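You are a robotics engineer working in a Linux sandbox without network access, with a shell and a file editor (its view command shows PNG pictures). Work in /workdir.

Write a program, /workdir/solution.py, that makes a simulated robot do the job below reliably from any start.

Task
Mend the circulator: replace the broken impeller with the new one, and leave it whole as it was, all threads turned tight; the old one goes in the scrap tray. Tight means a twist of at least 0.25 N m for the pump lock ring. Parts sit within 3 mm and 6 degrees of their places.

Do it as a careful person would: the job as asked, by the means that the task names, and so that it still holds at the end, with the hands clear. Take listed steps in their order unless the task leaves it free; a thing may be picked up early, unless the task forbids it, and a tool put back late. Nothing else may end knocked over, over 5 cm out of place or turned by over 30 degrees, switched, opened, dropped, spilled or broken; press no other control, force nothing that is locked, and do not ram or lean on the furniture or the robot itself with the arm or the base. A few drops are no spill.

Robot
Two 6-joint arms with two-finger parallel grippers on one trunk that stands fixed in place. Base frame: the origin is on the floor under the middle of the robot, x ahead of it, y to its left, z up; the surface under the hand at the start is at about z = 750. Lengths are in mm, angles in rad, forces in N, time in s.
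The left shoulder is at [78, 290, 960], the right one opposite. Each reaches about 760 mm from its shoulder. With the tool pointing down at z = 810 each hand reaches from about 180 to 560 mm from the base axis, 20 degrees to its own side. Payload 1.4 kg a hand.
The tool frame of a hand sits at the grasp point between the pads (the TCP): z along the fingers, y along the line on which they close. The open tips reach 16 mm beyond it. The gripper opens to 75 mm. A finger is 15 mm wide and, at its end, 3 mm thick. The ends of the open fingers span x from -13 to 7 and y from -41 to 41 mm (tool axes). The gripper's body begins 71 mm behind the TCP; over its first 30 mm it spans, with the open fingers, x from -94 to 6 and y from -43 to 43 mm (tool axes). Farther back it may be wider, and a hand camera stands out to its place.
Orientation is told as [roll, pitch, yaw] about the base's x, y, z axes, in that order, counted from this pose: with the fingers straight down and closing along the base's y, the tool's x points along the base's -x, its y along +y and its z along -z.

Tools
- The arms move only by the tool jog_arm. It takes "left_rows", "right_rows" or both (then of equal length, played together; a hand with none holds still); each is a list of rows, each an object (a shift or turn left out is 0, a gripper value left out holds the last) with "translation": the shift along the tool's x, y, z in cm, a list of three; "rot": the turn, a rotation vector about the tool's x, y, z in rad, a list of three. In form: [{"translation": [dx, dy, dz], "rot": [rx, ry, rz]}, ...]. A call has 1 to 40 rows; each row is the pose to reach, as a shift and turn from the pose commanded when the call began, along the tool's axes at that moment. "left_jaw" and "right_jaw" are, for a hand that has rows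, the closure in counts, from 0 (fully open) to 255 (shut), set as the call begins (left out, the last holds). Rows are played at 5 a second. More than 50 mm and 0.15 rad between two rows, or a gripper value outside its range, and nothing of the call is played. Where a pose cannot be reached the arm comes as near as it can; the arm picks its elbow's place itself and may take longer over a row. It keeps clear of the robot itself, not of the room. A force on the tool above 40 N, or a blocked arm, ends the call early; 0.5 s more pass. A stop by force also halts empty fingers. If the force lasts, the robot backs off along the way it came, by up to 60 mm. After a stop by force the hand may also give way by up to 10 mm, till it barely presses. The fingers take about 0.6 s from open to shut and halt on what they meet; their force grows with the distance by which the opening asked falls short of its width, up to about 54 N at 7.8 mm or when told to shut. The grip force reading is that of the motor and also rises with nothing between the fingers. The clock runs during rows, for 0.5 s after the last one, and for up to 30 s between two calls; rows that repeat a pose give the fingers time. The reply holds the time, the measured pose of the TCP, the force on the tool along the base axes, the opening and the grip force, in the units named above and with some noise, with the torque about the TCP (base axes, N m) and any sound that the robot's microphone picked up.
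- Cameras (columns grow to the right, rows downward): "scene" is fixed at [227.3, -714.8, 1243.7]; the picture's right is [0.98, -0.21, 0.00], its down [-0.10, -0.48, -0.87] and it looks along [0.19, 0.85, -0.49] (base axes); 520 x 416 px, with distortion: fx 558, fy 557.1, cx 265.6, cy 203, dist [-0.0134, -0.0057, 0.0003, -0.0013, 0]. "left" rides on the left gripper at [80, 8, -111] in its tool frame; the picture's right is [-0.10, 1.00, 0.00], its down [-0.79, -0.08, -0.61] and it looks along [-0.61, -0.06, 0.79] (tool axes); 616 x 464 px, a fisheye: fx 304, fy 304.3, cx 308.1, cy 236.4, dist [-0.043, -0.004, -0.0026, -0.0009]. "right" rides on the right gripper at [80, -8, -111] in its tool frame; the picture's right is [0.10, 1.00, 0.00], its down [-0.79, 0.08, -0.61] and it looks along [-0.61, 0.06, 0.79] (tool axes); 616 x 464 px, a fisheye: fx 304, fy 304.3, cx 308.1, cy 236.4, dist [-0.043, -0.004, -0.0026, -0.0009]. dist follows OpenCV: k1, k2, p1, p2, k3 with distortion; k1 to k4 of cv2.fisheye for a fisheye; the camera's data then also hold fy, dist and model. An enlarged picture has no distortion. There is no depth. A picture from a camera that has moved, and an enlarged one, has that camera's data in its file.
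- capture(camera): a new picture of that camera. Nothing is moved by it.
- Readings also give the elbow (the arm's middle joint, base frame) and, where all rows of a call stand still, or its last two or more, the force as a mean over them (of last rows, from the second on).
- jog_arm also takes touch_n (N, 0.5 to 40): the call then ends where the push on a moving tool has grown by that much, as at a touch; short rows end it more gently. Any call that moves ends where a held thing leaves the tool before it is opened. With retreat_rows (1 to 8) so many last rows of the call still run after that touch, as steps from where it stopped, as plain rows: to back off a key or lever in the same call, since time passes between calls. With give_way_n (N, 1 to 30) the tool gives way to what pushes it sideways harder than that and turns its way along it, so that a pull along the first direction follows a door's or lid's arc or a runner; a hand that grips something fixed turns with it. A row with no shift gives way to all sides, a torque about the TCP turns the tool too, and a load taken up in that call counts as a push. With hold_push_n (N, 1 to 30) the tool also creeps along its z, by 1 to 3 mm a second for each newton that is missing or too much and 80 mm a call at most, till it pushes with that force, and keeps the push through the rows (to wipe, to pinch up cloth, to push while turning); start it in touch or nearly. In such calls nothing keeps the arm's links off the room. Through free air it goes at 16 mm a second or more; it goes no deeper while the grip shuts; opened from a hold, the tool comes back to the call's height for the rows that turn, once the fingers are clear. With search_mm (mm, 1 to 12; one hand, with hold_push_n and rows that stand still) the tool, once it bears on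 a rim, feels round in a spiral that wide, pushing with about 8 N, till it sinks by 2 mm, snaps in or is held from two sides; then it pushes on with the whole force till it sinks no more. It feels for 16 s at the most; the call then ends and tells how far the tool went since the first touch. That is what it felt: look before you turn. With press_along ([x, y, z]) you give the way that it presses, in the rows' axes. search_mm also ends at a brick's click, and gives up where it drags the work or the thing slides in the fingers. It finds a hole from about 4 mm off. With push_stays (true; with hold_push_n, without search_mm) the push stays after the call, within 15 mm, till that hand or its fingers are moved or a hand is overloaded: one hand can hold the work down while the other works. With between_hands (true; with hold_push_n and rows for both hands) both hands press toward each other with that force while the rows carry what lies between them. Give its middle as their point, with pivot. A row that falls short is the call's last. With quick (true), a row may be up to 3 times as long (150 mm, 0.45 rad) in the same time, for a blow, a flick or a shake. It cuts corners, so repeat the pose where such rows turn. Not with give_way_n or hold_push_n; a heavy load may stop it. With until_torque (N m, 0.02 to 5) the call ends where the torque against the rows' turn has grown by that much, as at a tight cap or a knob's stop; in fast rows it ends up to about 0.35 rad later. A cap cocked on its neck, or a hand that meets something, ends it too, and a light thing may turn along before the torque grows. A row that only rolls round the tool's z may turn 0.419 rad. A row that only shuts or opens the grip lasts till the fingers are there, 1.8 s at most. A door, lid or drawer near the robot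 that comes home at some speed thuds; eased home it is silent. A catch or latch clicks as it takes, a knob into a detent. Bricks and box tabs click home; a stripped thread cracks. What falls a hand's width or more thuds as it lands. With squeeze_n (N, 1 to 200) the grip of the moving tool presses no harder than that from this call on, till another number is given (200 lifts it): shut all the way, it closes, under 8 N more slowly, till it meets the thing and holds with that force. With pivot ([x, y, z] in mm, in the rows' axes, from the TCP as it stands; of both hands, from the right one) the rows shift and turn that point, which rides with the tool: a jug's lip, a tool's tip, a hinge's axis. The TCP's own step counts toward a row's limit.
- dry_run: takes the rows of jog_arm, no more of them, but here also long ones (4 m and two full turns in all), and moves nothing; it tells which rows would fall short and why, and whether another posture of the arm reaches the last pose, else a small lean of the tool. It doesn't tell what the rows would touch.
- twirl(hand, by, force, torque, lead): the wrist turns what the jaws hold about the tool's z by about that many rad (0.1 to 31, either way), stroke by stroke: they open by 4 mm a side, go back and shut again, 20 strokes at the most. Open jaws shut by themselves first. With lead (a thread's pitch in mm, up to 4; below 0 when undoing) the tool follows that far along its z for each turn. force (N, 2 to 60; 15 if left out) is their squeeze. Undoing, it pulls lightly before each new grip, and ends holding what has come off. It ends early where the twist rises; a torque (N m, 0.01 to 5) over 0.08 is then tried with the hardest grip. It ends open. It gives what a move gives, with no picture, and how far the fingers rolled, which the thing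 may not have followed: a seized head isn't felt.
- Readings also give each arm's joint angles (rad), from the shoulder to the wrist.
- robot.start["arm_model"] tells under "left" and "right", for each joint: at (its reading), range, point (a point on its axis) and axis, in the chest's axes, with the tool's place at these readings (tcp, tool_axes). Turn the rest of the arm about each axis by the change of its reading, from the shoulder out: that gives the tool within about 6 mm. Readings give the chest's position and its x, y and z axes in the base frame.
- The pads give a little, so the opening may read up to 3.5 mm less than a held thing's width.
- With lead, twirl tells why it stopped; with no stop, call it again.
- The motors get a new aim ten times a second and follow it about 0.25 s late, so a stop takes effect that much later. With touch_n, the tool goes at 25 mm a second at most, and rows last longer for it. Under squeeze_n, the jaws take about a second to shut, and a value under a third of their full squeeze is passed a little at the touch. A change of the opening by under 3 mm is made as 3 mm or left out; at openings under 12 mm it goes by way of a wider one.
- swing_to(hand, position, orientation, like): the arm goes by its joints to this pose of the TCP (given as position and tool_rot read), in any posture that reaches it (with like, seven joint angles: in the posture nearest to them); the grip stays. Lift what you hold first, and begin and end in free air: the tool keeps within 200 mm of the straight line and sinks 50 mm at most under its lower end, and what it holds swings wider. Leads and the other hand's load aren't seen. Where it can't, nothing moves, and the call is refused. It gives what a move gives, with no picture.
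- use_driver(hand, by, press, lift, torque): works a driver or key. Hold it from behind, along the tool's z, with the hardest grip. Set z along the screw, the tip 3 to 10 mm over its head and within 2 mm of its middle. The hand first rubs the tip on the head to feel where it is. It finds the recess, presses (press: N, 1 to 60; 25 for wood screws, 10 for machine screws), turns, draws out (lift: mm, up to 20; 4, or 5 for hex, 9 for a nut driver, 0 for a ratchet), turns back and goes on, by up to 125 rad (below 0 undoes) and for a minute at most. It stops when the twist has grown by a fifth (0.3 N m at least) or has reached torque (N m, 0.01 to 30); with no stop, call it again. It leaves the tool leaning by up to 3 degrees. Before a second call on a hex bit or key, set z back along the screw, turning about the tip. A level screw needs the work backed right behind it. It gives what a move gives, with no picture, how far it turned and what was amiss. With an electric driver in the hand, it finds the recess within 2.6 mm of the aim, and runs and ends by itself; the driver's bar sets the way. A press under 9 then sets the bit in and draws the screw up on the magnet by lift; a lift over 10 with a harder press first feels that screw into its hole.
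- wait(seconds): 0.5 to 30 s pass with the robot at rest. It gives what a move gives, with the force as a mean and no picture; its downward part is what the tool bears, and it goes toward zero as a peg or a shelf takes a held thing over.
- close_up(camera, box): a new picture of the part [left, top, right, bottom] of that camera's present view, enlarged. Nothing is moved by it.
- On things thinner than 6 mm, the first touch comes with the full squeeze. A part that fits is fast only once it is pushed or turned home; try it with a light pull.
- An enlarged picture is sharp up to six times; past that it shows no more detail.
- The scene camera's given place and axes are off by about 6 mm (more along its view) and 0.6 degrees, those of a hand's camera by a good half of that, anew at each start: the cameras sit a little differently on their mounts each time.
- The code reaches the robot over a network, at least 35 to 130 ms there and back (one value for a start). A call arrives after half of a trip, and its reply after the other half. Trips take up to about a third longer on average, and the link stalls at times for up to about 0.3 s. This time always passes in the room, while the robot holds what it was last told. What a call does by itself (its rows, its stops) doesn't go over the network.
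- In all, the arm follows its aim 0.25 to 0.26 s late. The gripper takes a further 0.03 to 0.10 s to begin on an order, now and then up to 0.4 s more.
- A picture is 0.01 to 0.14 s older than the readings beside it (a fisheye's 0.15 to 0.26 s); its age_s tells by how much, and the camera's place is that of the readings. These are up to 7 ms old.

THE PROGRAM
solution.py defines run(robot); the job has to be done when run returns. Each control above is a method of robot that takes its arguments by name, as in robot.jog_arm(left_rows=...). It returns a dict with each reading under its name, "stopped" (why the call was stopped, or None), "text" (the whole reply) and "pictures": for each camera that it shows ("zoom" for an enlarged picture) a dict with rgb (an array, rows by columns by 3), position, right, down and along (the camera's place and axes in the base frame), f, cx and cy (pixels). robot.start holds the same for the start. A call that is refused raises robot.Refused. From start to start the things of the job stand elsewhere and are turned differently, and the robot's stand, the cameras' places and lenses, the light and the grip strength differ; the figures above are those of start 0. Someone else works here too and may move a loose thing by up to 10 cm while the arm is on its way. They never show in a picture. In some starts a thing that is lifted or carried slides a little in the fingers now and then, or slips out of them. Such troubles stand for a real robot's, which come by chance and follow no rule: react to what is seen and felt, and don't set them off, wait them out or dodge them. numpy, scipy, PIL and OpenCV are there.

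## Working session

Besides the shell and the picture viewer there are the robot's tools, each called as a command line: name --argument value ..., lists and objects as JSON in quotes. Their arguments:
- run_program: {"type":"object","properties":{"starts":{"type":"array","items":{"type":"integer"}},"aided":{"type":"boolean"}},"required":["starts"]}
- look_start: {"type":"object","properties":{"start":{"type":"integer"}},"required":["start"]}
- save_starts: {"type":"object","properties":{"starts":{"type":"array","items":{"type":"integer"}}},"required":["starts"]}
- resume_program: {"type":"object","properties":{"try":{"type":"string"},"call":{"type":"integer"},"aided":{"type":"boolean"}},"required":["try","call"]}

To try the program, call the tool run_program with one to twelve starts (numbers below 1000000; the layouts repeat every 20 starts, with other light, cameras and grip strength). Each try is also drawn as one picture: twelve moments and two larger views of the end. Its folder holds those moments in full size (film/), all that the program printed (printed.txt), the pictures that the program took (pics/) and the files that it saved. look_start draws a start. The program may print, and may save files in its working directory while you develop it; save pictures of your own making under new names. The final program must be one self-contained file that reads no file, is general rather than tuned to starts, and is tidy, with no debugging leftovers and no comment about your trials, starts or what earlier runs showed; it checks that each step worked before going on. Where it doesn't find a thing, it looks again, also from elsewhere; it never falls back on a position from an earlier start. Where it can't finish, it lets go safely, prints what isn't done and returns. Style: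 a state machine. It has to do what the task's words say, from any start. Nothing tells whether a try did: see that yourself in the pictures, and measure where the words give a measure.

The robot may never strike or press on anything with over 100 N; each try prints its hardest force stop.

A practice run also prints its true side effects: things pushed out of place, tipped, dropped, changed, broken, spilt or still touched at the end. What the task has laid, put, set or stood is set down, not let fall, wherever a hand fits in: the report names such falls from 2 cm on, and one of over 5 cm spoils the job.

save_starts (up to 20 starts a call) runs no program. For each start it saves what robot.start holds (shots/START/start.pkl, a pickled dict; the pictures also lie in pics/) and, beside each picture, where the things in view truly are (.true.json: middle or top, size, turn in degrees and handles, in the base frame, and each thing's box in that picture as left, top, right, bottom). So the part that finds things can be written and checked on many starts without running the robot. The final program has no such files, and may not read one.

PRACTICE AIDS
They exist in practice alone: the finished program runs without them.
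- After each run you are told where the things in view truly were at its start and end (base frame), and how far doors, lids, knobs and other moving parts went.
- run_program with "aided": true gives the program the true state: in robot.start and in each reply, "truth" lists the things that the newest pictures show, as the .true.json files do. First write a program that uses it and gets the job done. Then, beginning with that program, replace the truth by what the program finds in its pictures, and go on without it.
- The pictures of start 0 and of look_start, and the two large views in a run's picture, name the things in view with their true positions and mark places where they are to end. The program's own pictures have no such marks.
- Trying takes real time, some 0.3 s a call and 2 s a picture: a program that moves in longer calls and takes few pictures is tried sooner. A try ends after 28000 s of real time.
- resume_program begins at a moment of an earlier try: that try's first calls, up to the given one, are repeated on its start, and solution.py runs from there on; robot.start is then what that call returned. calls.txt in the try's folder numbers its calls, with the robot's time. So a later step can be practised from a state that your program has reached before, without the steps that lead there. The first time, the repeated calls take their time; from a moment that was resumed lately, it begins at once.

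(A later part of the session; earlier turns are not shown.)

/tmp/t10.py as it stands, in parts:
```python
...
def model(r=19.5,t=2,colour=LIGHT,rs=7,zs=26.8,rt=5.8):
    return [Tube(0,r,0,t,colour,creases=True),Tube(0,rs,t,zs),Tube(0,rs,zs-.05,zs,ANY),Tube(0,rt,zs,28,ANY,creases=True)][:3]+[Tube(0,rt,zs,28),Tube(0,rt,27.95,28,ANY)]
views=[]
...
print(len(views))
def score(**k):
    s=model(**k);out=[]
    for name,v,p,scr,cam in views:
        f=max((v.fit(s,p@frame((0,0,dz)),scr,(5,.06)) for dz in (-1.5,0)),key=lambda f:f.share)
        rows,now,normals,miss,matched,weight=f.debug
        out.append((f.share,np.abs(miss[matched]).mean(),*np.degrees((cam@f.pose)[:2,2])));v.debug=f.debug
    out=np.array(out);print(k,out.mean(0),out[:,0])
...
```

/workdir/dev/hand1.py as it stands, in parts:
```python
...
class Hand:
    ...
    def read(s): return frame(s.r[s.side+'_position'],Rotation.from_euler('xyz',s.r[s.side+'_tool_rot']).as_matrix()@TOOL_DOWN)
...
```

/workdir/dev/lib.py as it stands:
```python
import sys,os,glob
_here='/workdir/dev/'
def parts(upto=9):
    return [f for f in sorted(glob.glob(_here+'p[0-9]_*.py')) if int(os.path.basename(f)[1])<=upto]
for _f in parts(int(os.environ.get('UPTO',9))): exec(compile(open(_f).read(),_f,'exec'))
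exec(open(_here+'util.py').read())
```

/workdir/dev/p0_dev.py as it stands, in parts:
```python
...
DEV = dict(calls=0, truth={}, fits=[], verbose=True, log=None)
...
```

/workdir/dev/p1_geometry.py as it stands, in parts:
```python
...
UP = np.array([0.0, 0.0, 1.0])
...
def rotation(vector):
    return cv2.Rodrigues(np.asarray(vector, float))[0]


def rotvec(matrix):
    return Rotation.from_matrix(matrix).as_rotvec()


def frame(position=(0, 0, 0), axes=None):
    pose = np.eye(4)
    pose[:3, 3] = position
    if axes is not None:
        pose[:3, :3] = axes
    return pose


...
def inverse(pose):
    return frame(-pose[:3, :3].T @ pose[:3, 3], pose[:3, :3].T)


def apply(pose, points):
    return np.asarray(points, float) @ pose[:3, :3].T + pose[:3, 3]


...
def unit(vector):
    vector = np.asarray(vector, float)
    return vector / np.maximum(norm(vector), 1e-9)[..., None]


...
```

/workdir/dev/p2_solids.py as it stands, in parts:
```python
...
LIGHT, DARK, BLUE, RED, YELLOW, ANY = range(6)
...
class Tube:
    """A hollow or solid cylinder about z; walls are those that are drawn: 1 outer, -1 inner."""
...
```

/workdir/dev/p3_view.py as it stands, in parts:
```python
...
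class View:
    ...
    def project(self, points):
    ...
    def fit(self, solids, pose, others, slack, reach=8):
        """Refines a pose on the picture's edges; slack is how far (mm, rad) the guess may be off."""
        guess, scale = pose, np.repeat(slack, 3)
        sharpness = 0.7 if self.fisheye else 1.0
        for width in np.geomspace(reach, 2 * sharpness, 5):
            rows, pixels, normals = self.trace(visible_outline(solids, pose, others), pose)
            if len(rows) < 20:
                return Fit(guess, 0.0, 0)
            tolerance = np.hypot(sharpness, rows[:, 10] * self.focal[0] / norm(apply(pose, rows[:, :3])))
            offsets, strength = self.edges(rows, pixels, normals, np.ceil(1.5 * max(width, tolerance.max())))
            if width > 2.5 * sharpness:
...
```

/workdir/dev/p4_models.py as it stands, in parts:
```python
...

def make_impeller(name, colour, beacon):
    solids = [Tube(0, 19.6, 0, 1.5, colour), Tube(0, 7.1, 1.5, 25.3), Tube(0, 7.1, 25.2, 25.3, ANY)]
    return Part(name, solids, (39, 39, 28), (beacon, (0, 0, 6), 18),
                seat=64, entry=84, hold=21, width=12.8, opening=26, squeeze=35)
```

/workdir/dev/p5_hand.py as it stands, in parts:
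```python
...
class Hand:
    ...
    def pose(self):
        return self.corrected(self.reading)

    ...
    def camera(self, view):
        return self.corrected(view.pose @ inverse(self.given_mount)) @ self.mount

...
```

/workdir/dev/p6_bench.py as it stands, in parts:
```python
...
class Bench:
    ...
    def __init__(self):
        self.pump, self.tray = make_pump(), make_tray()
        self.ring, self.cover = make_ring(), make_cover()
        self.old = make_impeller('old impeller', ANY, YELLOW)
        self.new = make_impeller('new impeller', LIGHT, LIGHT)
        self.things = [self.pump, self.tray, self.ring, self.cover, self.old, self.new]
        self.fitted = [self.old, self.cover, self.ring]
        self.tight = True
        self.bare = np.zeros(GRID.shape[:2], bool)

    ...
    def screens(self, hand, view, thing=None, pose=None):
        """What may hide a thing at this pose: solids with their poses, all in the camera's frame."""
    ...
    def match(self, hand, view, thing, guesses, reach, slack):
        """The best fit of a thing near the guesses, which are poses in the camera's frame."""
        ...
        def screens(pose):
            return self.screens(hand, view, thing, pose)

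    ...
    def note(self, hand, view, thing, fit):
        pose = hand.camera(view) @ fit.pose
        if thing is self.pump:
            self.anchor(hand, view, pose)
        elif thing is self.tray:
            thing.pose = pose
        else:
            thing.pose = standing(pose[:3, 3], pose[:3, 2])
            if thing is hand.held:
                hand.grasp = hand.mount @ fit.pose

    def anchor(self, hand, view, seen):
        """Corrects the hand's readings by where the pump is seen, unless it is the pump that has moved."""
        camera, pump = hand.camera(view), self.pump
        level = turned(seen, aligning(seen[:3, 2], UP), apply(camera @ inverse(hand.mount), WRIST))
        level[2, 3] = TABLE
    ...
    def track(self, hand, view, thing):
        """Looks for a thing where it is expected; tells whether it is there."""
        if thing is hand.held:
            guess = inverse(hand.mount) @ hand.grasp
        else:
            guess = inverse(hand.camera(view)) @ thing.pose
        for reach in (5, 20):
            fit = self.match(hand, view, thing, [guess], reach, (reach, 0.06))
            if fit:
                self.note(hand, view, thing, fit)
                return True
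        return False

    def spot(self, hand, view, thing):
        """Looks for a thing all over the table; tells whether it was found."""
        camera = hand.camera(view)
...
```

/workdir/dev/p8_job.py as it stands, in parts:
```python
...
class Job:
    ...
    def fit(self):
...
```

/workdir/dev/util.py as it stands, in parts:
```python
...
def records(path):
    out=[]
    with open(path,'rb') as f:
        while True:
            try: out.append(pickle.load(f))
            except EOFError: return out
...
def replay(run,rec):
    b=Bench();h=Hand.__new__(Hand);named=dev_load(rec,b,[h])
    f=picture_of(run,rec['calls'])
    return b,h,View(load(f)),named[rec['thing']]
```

View /tmp/m.png

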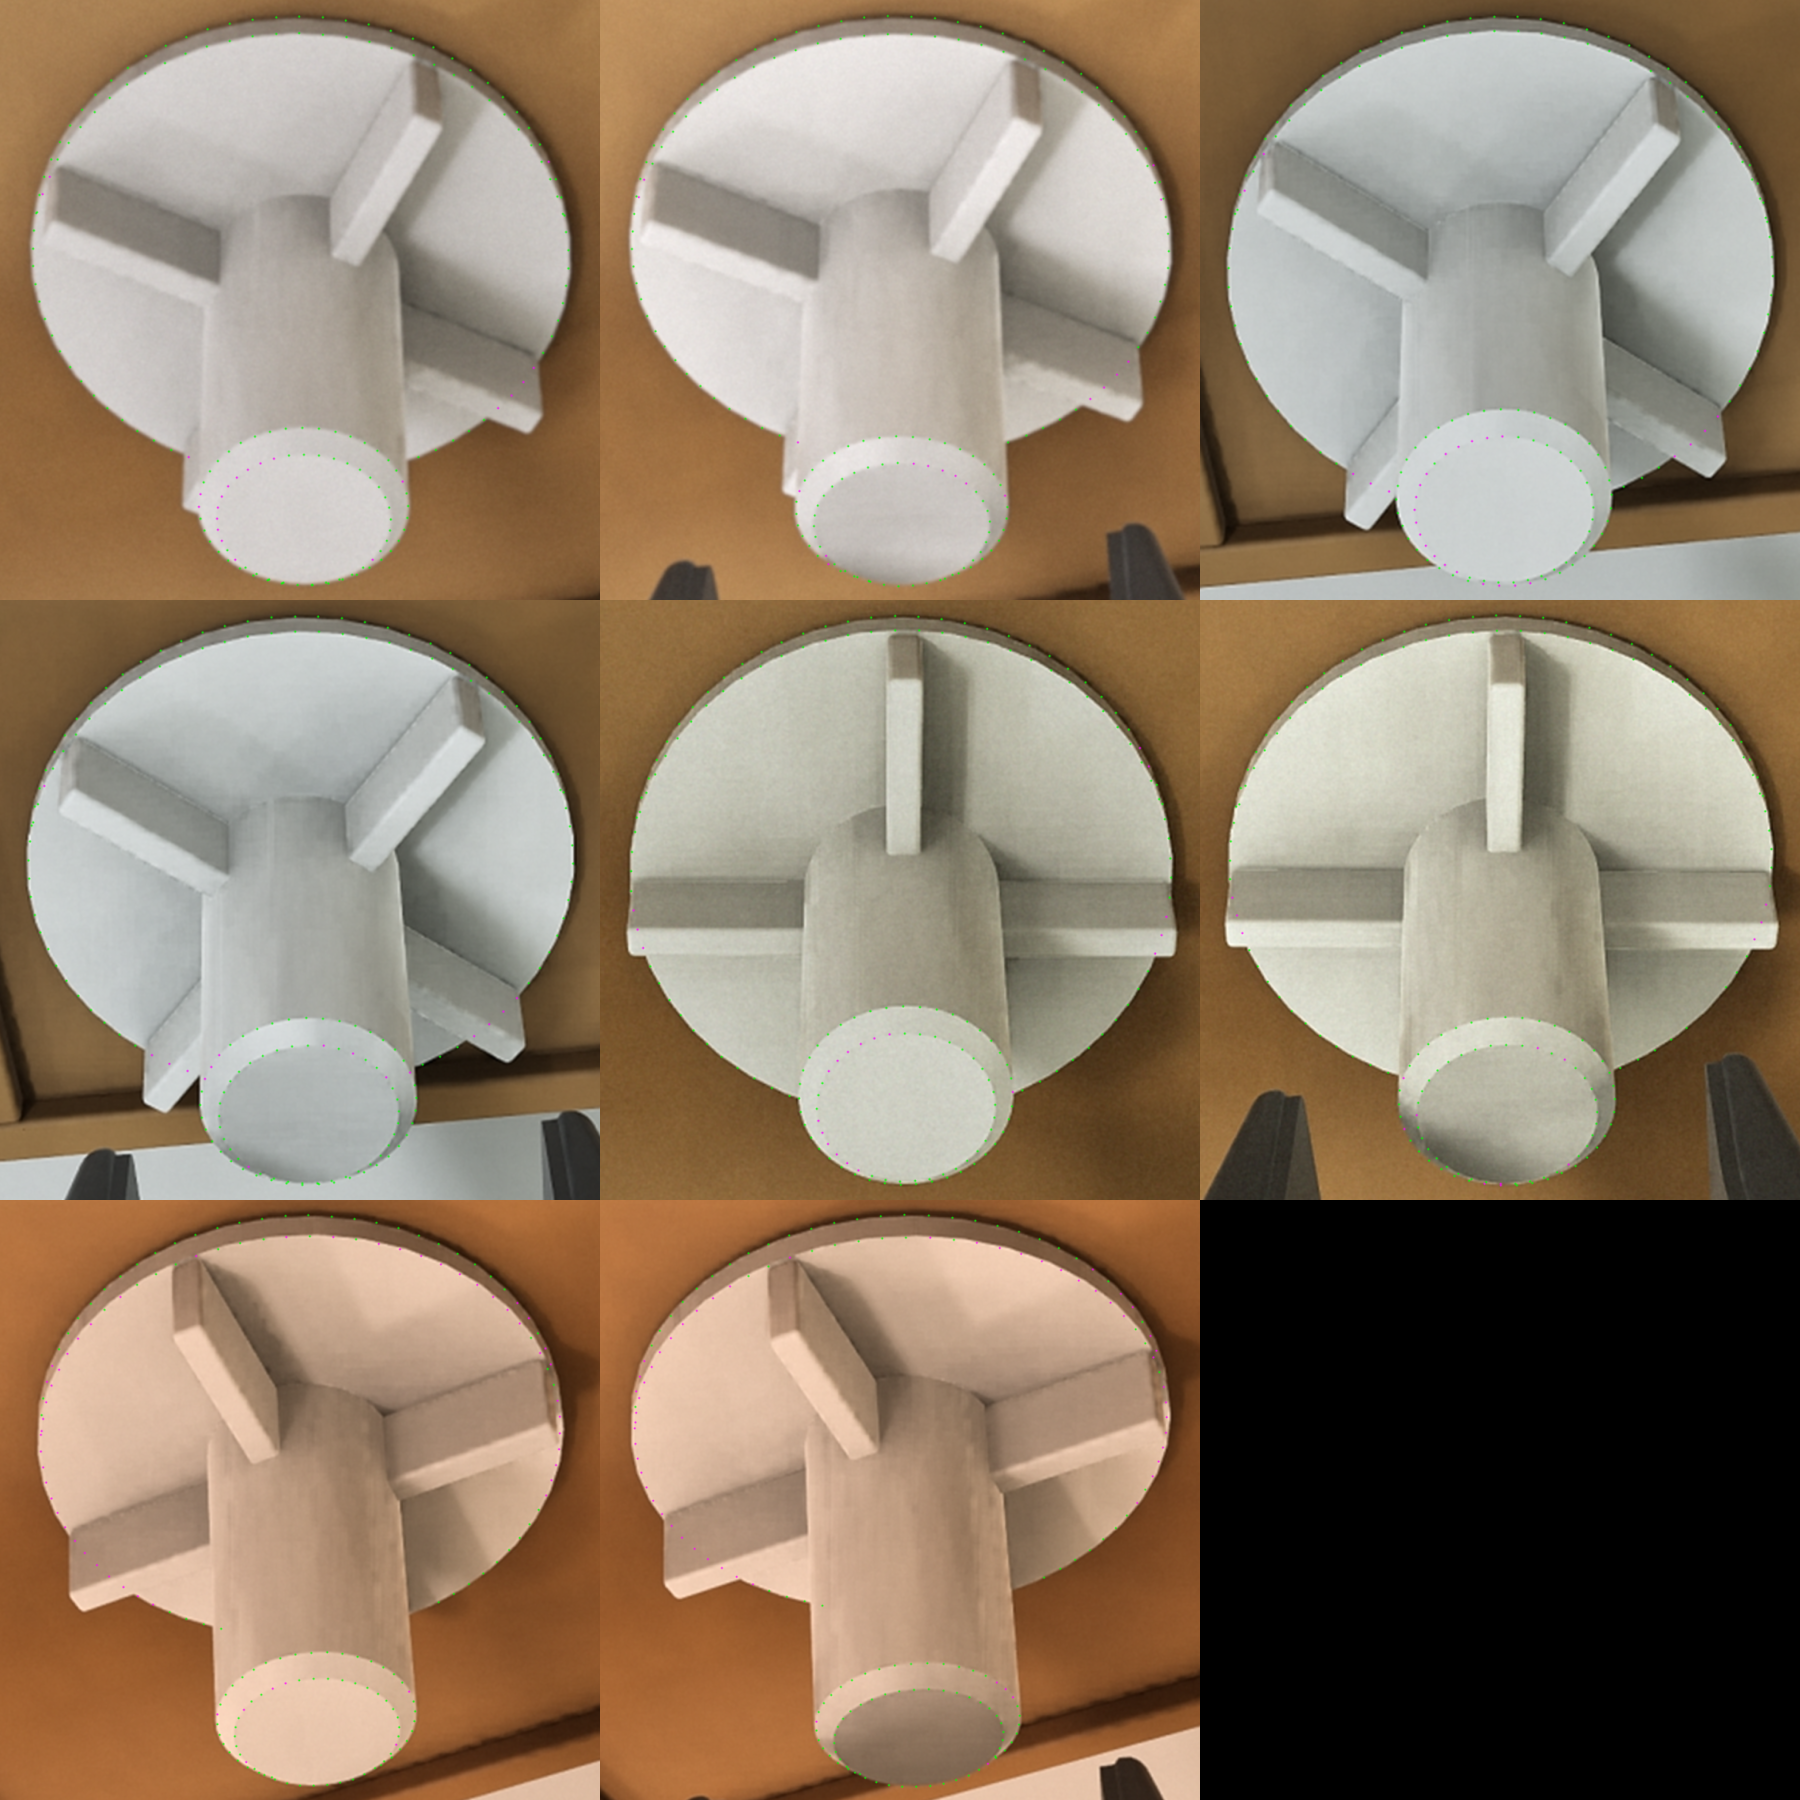

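```bash
cd /workdir; cat > /tmp/t11.py <<'EOF'
src=open('/tmp/t10.py').read();exec(src[:src.index('def score')])
from scipy.optimize import least_squares
P=dict(r=19.6,t=1.8,rs=7,zs=26.8,rt=5.8)
data=[]
for name,v,p,scr,cam in views:
    s=model(**P)
    f=max((v.fit(s,p@frame((0,0,dz)),scr,(5,.06)) for dz in (-1.5,0)),key=lambda f:f.share)
    rows,now,normals,miss,matched,weight=f.debug
    k=matched&(weight>0);rows=rows[k]
    lab=np.where(rows[:,2]<.5,0,np.where(rows[:,2]<5,1,np.where(rows[:,2]<27.5,2,3)))
    data.append((v,f.pose,cam,unit(rows[:,:3]*[1,1,0]),lab,(now+miss[:,None]*normals)[k],normals[k]))
def res(x):
    t,rs,zs,rt,zt=x[:5];out=[]
    R=np.array([19.5,19.5,rs,rt]);Z=np.array([0,t,zs,zt])
    for i,(v,p,cam,rad,lab,tg,n) in enumerate(data):
        d=x[5+5*i:10+5*i];q=p@frame(d[:3],rotation([d[3],d[4],0]))
        out.append(((v.project(apply(q,rad*R[lab,None]+Z[lab,None]*UP))-tg)*n).sum(1))
    return np.concatenate(out)
sol=least_squares(res,np.r_[1.8,7,26.8,5.8,28,np.zeros(5*len(data))],loss='soft_l1',f_scale=.4,x_scale=np.r_[np.ones(5),np.tile([1,1,1,.02,.02],len(data))])
print(sol.x[:5],np.abs(sol.fun).mean())
for i,(v,p,cam,*_) in enumerate(data):
    d=sol.x[5+5*i:10+5*i];q=cam@p@frame(d[:3],rotation([d[3],d[4],0]));print(views[i][0],q[:3,3],np.degrees(q[:2,2]))
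EOF
python3 /tmp/t11.py
```

```text
8
[ 1.71  7.02 26.    5.81 27.24] 0.24013690740793955
_start0 [426.4  177.69 759.87] [-1.44 -0.75]
_start0 [424.99 178.29 759.24] [-1.28 -0.77]
start15 [469.33 158.85 757.18] [-2.45 -1.48]
start15 [468.61 156.46 757.53] [-2.5  -1.39]
_start4 [389.93 180.27 757.27] [-0.89  0.14]
_start4 [389.32 180.45 757.24] [-0.89  0.16]
_start5 [407.93 252.97 760.71] [-0.8   1.23]
_start5 [407.81 253.41 760.61] [-0.78  1.29]
```

```bash
cd /workdir; python3 - <<'EOF'
s=open('dev/p4_models.py').read()
s=s.replace("solids = [Tube(0, 19.6, 0, 1.5, colour), Tube(0, 7.1, 1.5, 25.3), Tube(0, 7.1, 25.2, 25.3, ANY)]",
"solids = [Tube(0, 19.5, 0.8, 2.5, colour, creases=True), Tube(0, 7, 2.5, 26.8), Tube(0, 7, 26.75, 26.8, ANY),\n              Tube(0, 5.8, 26.8, 28), Tube(0, 5.8, 28, 28.05, ANY)]").replace("seat=64,","seat=64.4,")
open('dev/p4_models.py','w').write(s)
s=open('dev/p3_view.py').read()
s=s.replace("guess, scale = pose, np.repeat(slack, 3)","guess, scale = pose, np.repeat(slack, 6 // len(slack))")
open('dev/p3_view.py','w').write(s)
EOF
cat > /tmp/t12.py <<'EOF'
exec(open('/workdir/dev/lib.py').read())
DEV['save']=False; DEV['log']=open('/dev/null','w')
name=sys.argv[1]
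ims=[]
for run in sorted(glob.glob('/workdir/runs/018_*')):
    recs=[r for r in records(run+'/looks.pkl') if r['thing']==name and r['hands'][0]['held']]
    seen=set();nominal=recs[0]['hands'][0]['grasp'] if recs else None
    for rec in recs:
        if rec['calls'] in seen or len(seen)>=11: continue
        seen.add(rec['calls'])
        b,h,v,th=replay(run,rec)
        out=[]
        for colour in (LIGHT,ANY):
            if name=='new impeller': th.solids[0].colour=colour
            g=inverse(h.mount)@nominal;scr=b.screens(h,v,th,g)
            fits=[v.fit(th.solids,g@frame((dx,0,dz)),scr,(3,.02,3,.001,.03,.001),12) for dx in (-1.5,0,1.5) for dz in (-2,0,2)]
            f=max(fits,key=lambda f:f.share);d=inverse(g)@f.pose
            out+=[f.share,d[0,3],d[2,3],np.degrees(rotvec(d[:3,:3]))[1],np.nan]
        print(run[-7:],rec['calls'],'h %.0f'%((h.pose@h.grasp)[2,3]-750),np.array(out))
EOF
python3 /tmp/t12.py 'new impeller'
```

```text
_start0 199 h 105 [ 0.66 -2.03 -0.29 -0.08   nan  0.74 -2.05 -0.22 -0.21   nan]
_start0 203 h 103 [ 0.69 -1.98 -0.36 -0.02   nan  0.73 -2.03 -0.25 -0.18   nan]
_start0 207 h 93 [ 0.75 -2.09 -0.25 -0.01   nan  0.8  -2.1  -0.19 -0.16   nan]
_start0 212 h 90 [ 0.78 -2.12 -0.16 -0.23   nan  0.84 -2.13 -0.03 -0.59   nan]
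_start0 216 h 88 [ 0.82 -2.08 -0.21 -0.3    nan  0.82 -2.09 -0.19 -0.32   nan]
_start0 219 h 93 [ 0.83 -2.13 -0.13 -0.38   nan  0.83 -2.13 -0.12 -0.4    nan]
_start0 222 h 71 [ 0.95 -1.16 -0.22 -1.89   nan  0.96 -1.14 -0.24 -1.9    nan]
_start0 226 h 98 [ 0.7  -1.74 -0.35 -0.55   nan  0.79 -1.78 -0.17 -0.96   nan]
_start0 230 h 105 [ 0.63 -1.75 -0.31 -0.64   nan  0.75 -1.79 -0.11 -1.1    nan]
_start0 234 h 92 [ 0.75 -1.8  -0.25 -0.68   nan  0.81 -1.83 -0.09 -1.04   nan]
_start0 240 h 87 [ 0.88 -1.87  0.08 -1.48   nan  0.88 -1.88  0.09 -1.46   nan]
start15 187 h 107 [ 0.67 -1.12 -0.4  -0.1    nan  0.68 -1.09 -0.43 -0.11   nan]
start15 191 h 102 [ 0.68 -1.12 -0.41 -0.11   nan  0.72 -1.25 -0.34  0.03   nan]
start15 195 h 93 [ 0.7  -1.09 -0.43 -0.13   nan  0.76 -1.09 -0.44 -0.12   nan]
start15 200 h 88 [ 0.73 -0.92 -0.71  0.07   nan  0.77 -1.04 -0.42 -0.26   nan]
start15 203 h 87 [ 0.72 -0.66 -1.2   0.43   nan  0.77 -0.94 -0.47 -0.38   nan]
start15 207 h 67 [ 0.88  1.39 -1.91 -1.86   nan  0.88  1.07 -1.69 -1.68   nan]
_start4 181 h 106 [ 0.72 -1.86 -0.67  0.09   nan  0.77 -1.95 -0.58  0.15   nan]
_start4 185 h 104 [ 0.67 -2.01 -0.46  0.17   nan  0.74 -2.04 -0.36  0.03   nan]
_start4 189 h 94 [ 0.75 -1.84 -0.63 -0.01   nan  0.8  -1.79 -0.66 -0.08   nan]
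_start4 194 h 88 [ 0.75 -1.74 -0.8   0.21   nan  0.77 -1.89 -0.55  0.09   nan]
_start4 198 h 85 [ 0.79 -1.69 -0.77  0.01   nan  0.8  -1.67 -0.79 -0.     nan]
_start4 202 h 67 [ 0.82 -0.2  -1.71 -1.1    nan  0.82 -0.07 -1.79 -1.2    nan]
_start4 205 h 65 [ 0.8  -0.18 -1.19 -0.81   nan  0.88 -0.29 -1.02 -0.89   nan]
_start5 205 h 108 [ 0.71 -0.61  0.55 -1.84   nan  0.86 -0.75  0.62 -1.89   nan]
_start5 208 h 99 [ 0.8  -0.77  0.6  -1.81   nan  0.86 -0.73  0.6  -1.88   nan]
_start5 212 h 102 [ 0.71 -0.85  0.72 -1.89   nan  0.79 -0.81  0.69 -1.89   nan]
_start5 216 h 93 [ 0.7  -0.88  0.55 -1.27   nan  0.85 -0.83  0.7  -1.86   nan]
_start5 222 h 87 [ 0.88 -0.85  0.57 -1.48   nan  0.92 -0.81  0.64 -1.78   nan]
_start5 226 h 87 [ 0.88 -0.84  0.56 -1.43   nan  0.94 -0.81  0.65 -1.8    nan]
_start5 229 h 73 [ 0.86 -0.15  0.23 -1.11   nan  0.88 -0.1   0.21 -1.13   nan]
_start5 233 h 109 [ 0.77 -1.16  0.7  -1.1    nan  0.82 -1.13  0.69 -1.14   nan]
_start5 237 h 106 [ 0.76 -1.13  0.66 -1.07   nan  0.83 -1.08  0.64 -1.12   nan]
_start5 241 h 93 [ 0.73 -1.24  0.51 -0.37   nan  0.85 -1.2   0.68 -0.99   nan]
_start5 249 h 89 [ 0.81 -1.21  0.5  -0.41   nan  0.93 -1.2   0.69 -1.01   nan]
```

```bash
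cd /workdir; python3 - <<'EOF'
def edit(f,*pairs):
    s=open(f).read()
    for a,b in pairs:
        assert s.count(a)==1,(s.count(a),a)
        s=s.replace(a,b)
    open(f,'w').write(s)
edit('dev/p4_models.py',("def make_impeller(name, colour, beacon):","def make_impeller(name, beacon):"),("0.8, 2.5, colour,","0.8, 2.5, ANY,"))
edit('dev/p6_bench.py',("'old impeller', ANY, YELLOW","'old impeller', YELLOW"),("'new impeller', LIGHT, LIGHT","'new impeller', LIGHT"),
('''        if thing is hand.held:
            guess = inverse(hand.mount) @ hand.grasp
        else:
            guess = inverse(hand.camera(view)) @ thing.pose
        for reach in (5, 20):
            fit = self.match(hand, view, thing, [guess], reach, (reach, 0.06))
''','''        for reach in (5, 20):
            if thing is hand.held:
                guesses = [inverse(hand.mount) @ hand.grasp @ frame(reach * slide * UP, rotation([0, reach * swing, 0]))
                           for slide in (-0.6, 0, 0.6) for swing in (-0.012, 0, 0.012)]
                slack = (3, 3, 3, 0.001, 0.03, 0.001)
            else:
                guesses, slack = [inverse(hand.camera(view)) @ thing.pose], (reach, 0.06)
            fit = self.match(hand, view, thing, guesses, reach, slack)
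'''))
EOF
cat > /tmp/edit.py <<'EOF'
def edit(f,*pairs):
    f='/workdir/dev/'+f;s=open(f).read()
    for a,b in pairs:
        assert s.count(a)==1,(s.count(a),a)
        s=s.replace(a,b)
    open(f,'w').write(s)
EOF
cat > /tmp/t12.py <<'EOF'
exec(open('/workdir/dev/lib.py').read())
import time
DEV['save']=False; DEV['log']=open('/dev/null','w')
for name in sys.argv[2:]:
  for run in sorted(glob.glob('/workdir/runs/%s_*'%sys.argv[1])):
    recs=[r for r in records(run+'/looks.pkl') if r['thing']==name and r['hands'][0]['held']]
    seen=set();grasp=nominal=recs[0]['hands'][0]['grasp'] if recs else None
    for rec in recs:
        if rec['calls'] in seen or len(seen)>=9: continue
        seen.add(rec['calls'])
        b,h,v,th=replay(run,rec);h.grasp=grasp;shares=[];om=b.match
        def m(*a):
            f=om(*a); shares.append(f.share if f else 0); return f
        b.match=m;t=time.time();b.track(h,v,th);grasp=h.grasp;d=inverse(nominal)@grasp
        print(name,run[-7:],rec['calls'],'h %.0f'%((h.pose@h.grasp)[2,3]-750),np.array(shares),d[:3,3],np.degrees(rotvec(d[:3,:3])),'%.1fs'%(time.time()-t))
EOF
python3 /tmp/t12.py 018 'new impeller' cover 'lock ring'
```

```text
new impeller _start0 199 h 105 [0.71] [-2.05  0.09 -0.27] [-0.05 -0.08 -0.  ] 1.0s
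new impeller _start0 203 h 103 [0.72] [-2.07  0.08 -0.22] [-0.1  -0.17 -0.  ] 1.0s
new impeller _start0 207 h 92 [0.78] [-2.16  0.05 -0.1 ] [-0.16 -0.25 -0.  ] 1.0s
new impeller _start0 212 h 90 [0.81] [-2.21  0.06  0.01] [-0.21 -0.42 -0.  ] 1.0s
new impeller _start0 216 h 84 [0.82] [-2.14  0.02 -0.07] [-0.25 -0.51 -0.  ] 1.0s
new impeller _start0 219 h 90 [0.82] [-2.19  0.02  0.02] [-0.29 -0.61 -0.  ] 1.1s
new impeller _start0 222 h 68 [0.97] [-2.12  0.1   0.4 ] [-0.32 -1.66  0.  ] 0.7s
new impeller _start0 226 h 98 [0.81] [-1.95  0.07  0.12] [-0.33 -1.31 -0.  ] 1.0s
new impeller _start0 230 h 104 [0.73] [-1.94  0.09  0.12] [-0.33 -1.31 -0.  ] 1.0s
new impeller start15 187 h 107 [0.86] [-1.29  0.36  0.1 ] [ 0.08 -0.8   0.  ] 0.9s
new impeller start15 191 h 100 [0.88] [-1.29  0.38  0.03] [ 0.13 -0.64 -0.  ] 0.7s
new impeller start15 195 h 91 [0.91] [-1.3   0.39  0.06] [ 0.16 -0.69 -0.  ] 0.7s
new impeller start15 200 h 86 [0.94] [-1.27  0.41 -0.03] [ 0.2  -0.56 -0.  ] 0.7s
new impeller start15 203 h 85 [0.96] [-1.21  0.41 -0.09] [ 0.23 -0.56 -0.  ] 0.7s
new impeller start15 207 h 65 [1.] [-1.06  0.41 -0.13] [ 0.25 -0.75 -0.  ] 0.5s
new impeller _start4 181 h 106 [0.8] [-2.04  0.3  -0.11] [ 0.01 -0.57 -0.  ] 1.0s
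new impeller _start4 185 h 103 [0.84] [-2.11  0.35  0.04] [ 0.02 -0.56 -0.  ] 1.0s
new impeller _start4 189 h 93 [0.88] [-2.07  0.31 -0.06] [ 0.02 -0.6  -0.  ] 0.7s
new impeller _start4 194 h 87 [0.89] [-2.15  0.35  0.13] [ 0.03 -0.66 -0.  ] 0.7s
new impeller _start4 198 h 83 [0.93] [-2.16  0.35  0.1 ] [ 0.03 -0.6  -0.  ] 0.7s
new impeller _start4 202 h 65 [0.97] [-2.26  0.33  0.08] [ 0.03 -0.46 -0.  ] 0.5s
new impeller _start4 205 h 65 [0.97] [-2.46  0.4   0.61] [0.07 0.24 0.  ] 0.6s
new impeller _start5 205 h 108 [0.86] [-0.86  0.11  0.66] [-0.01 -1.79 -0.  ] 0.7s
new impeller _start5 208 h 100 [0.85] [-0.84  0.11  0.66] [-0.04 -1.84 -0.  ] 1.0s
new impeller _start5 212 h 99 [0.81] [-0.92  0.13  0.78] [-0.06 -1.94 -0.  ] 1.0s
new impeller _start5 216 h 90 [0.86] [-0.95  0.14  0.76] [-0.06 -1.8  -0.  ] 0.8s
new impeller _start5 222 h 84 [0.94] [-0.91  0.13  0.7 ] [-0.06 -1.72 -0.  ] 0.7s
new impeller _start5 226 h 84 [0.94] [-0.91  0.14  0.7 ] [-0.06 -1.7  -0.  ] 0.7s
new impeller _start5 229 h 69 [0.94] [-1.    0.14  0.64] [-0.06 -1.07 -0.  ] 0.5s
new impeller _start5 233 h 106 [0.8] [-1.32  0.16  0.78] [-0.05 -1.03 -0.  ] 1.0s
new impeller _start5 237 h 103 [0.84] [-1.24  0.13  0.72] [-0.05 -1.05 -0.  ] 1.0s
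cover _start0 339 h 115 [0.93] [0.9  0.12 0.82] [-0.02 -0.43 -0.  ] 0.8s
cover _start0 343 h 98 [0.93] [0.78 0.14 0.86] [-0.04 -0.28 -0.  ] 0.8s
cover _start0 347 h 88 [0.9] [0.73 0.16 0.88] [-0.06 -0.29 -0.  ] 0.7s
cover _start0 352 h 86 [0.92] [0.7  0.16 0.9 ] [-0.07 -0.26 -0.  ] 0.7s
cover _start0 356 h 75 [0.96] [0.8  0.09 0.76] [-0.08 -0.24 -0.  ] 0.7s
cover start15 230 h 116 [0.95] [-2.77  0.26  4.24] [-0.04  0.96  0.  ] 0.8s
cover start15 234 h 102 [0.95] [-2.88  0.29  4.4 ] [-0.07  0.99  0.  ] 0.5s
cover start15 238 h 93 [0.98] [-2.85  0.28  4.34] [-0.1   0.96  0.  ] 0.5s
cover start15 243 h 93 [0.98] [-2.84  0.27  4.33] [-0.13  0.96  0.  ] 0.6s
cover start15 248 h 79 [0.97] [-3.02  0.23  4.36] [-0.17  1.54  0.01] 0.5s
cover start15 251 h 75 [0.97] [-2.52  0.26  4.38] [-0.17  0.19  0.01] 0.5s
cover _start4 226 h 112 [0.94] [2.02 0.24 2.25] [ 0.01 -0.77  0.  ] 0.7s
cover _start4 230 h 97 [0.99] [2.   0.26 2.32] [ 0.02 -0.81  0.  ] 0.7s
cover _start4 234 h 90 [0.96] [1.98 0.25 2.26] [ 0.04 -0.69  0.  ] 0.7s
cover _start4 243 h 75 [0.99] [2.2  0.26 2.36] [ 0.04 -1.36  0.  ] 0.6s
lock ring _start0 378 h 141 [0.75] [-0.13  0.5  -0.54] [0.06 0.03 0.  ] 1.2s
lock ring _start0 382 h 100 [0.75] [-0.3  0.5 -0.4] [0.1  0.17 0.  ] 1.1s
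lock ring _start0 386 h 91 [0.78] [-0.39  0.49 -0.34] [ 0.12  0.27 -0.  ] 1.1s
lock ring _start0 394 h 85 [0.81] [-0.42  0.51 -0.3 ] [0.15 0.23 0.  ] 1.1s
lock ring _start0 397 h 85 [0.85] [-1.21  0.51 -0.16] [0.2  4.62 0.  ] 1.1s
lock ring _start0 401 h 130 [0.74] [-1.06  0.54 -0.29] [0.26 4.49 0.  ] 1.1s
lock ring _start0 405 h 104 [0.75] [-1.17  0.53 -0.19] [0.29 4.55 0.  ] 1.4s
lock ring _start0 409 h 92 [0.78] [-1.23  0.54 -0.16] [0.32 4.59 0.  ] 1.4s
lock ring _start0 414 h 85 [0.82] [-1.32  0.53 -0.09] [ 0.33  4.61 -0.  ] 1.5s
lock ring start15 272 h 141 [0.79] [-0.1   0.28  0.29] [0.  0.1 0. ] 1.7s
lock ring start15 276 h 99 [0.79] [-0.09  0.26  0.27] [-0.    0.08  0.  ] 1.6s
lock ring start15 280 h 93 [0.8] [-0.12  0.27  0.29] [-0.    0.13  0.  ] 1.3s
lock ring start15 285 h 87 [0.84] [-0.09  0.27  0.26] [-0.01  0.1   0.  ] 1.3s
lock ring start15 288 h 87 [0.89] [-0.09  0.27  0.26] [-0.01  0.12  0.  ] 0.9s
lock ring start15 292 h 78 [0.87] [0.08 0.26 0.28] [-0.01 -0.83  0.  ] 0.9s
lock ring _start4 264 h 142 [0.8] [ 0.59  0.23 -0.24] [-0.01 -0.15 -0.  ] 1.4s
lock ring _start4 268 h 98 [0.79] [ 0.48  0.23 -0.07] [-0.01 -0.08  0.  ] 1.5s
lock ring _start4 272 h 92 [0.81] [ 0.5   0.24 -0.09] [-0.   -0.12 -0.  ] 1.5s
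lock ring _start4 277 h 87 [0.88] [ 0.5   0.25 -0.12] [ 0.   -0.11 -0.  ] 1.0s
lock ring _start4 281 h 78 [0.88] [ 0.69  0.22 -0.22] [-0.03 -1.12  0.  ] 1.0s
```

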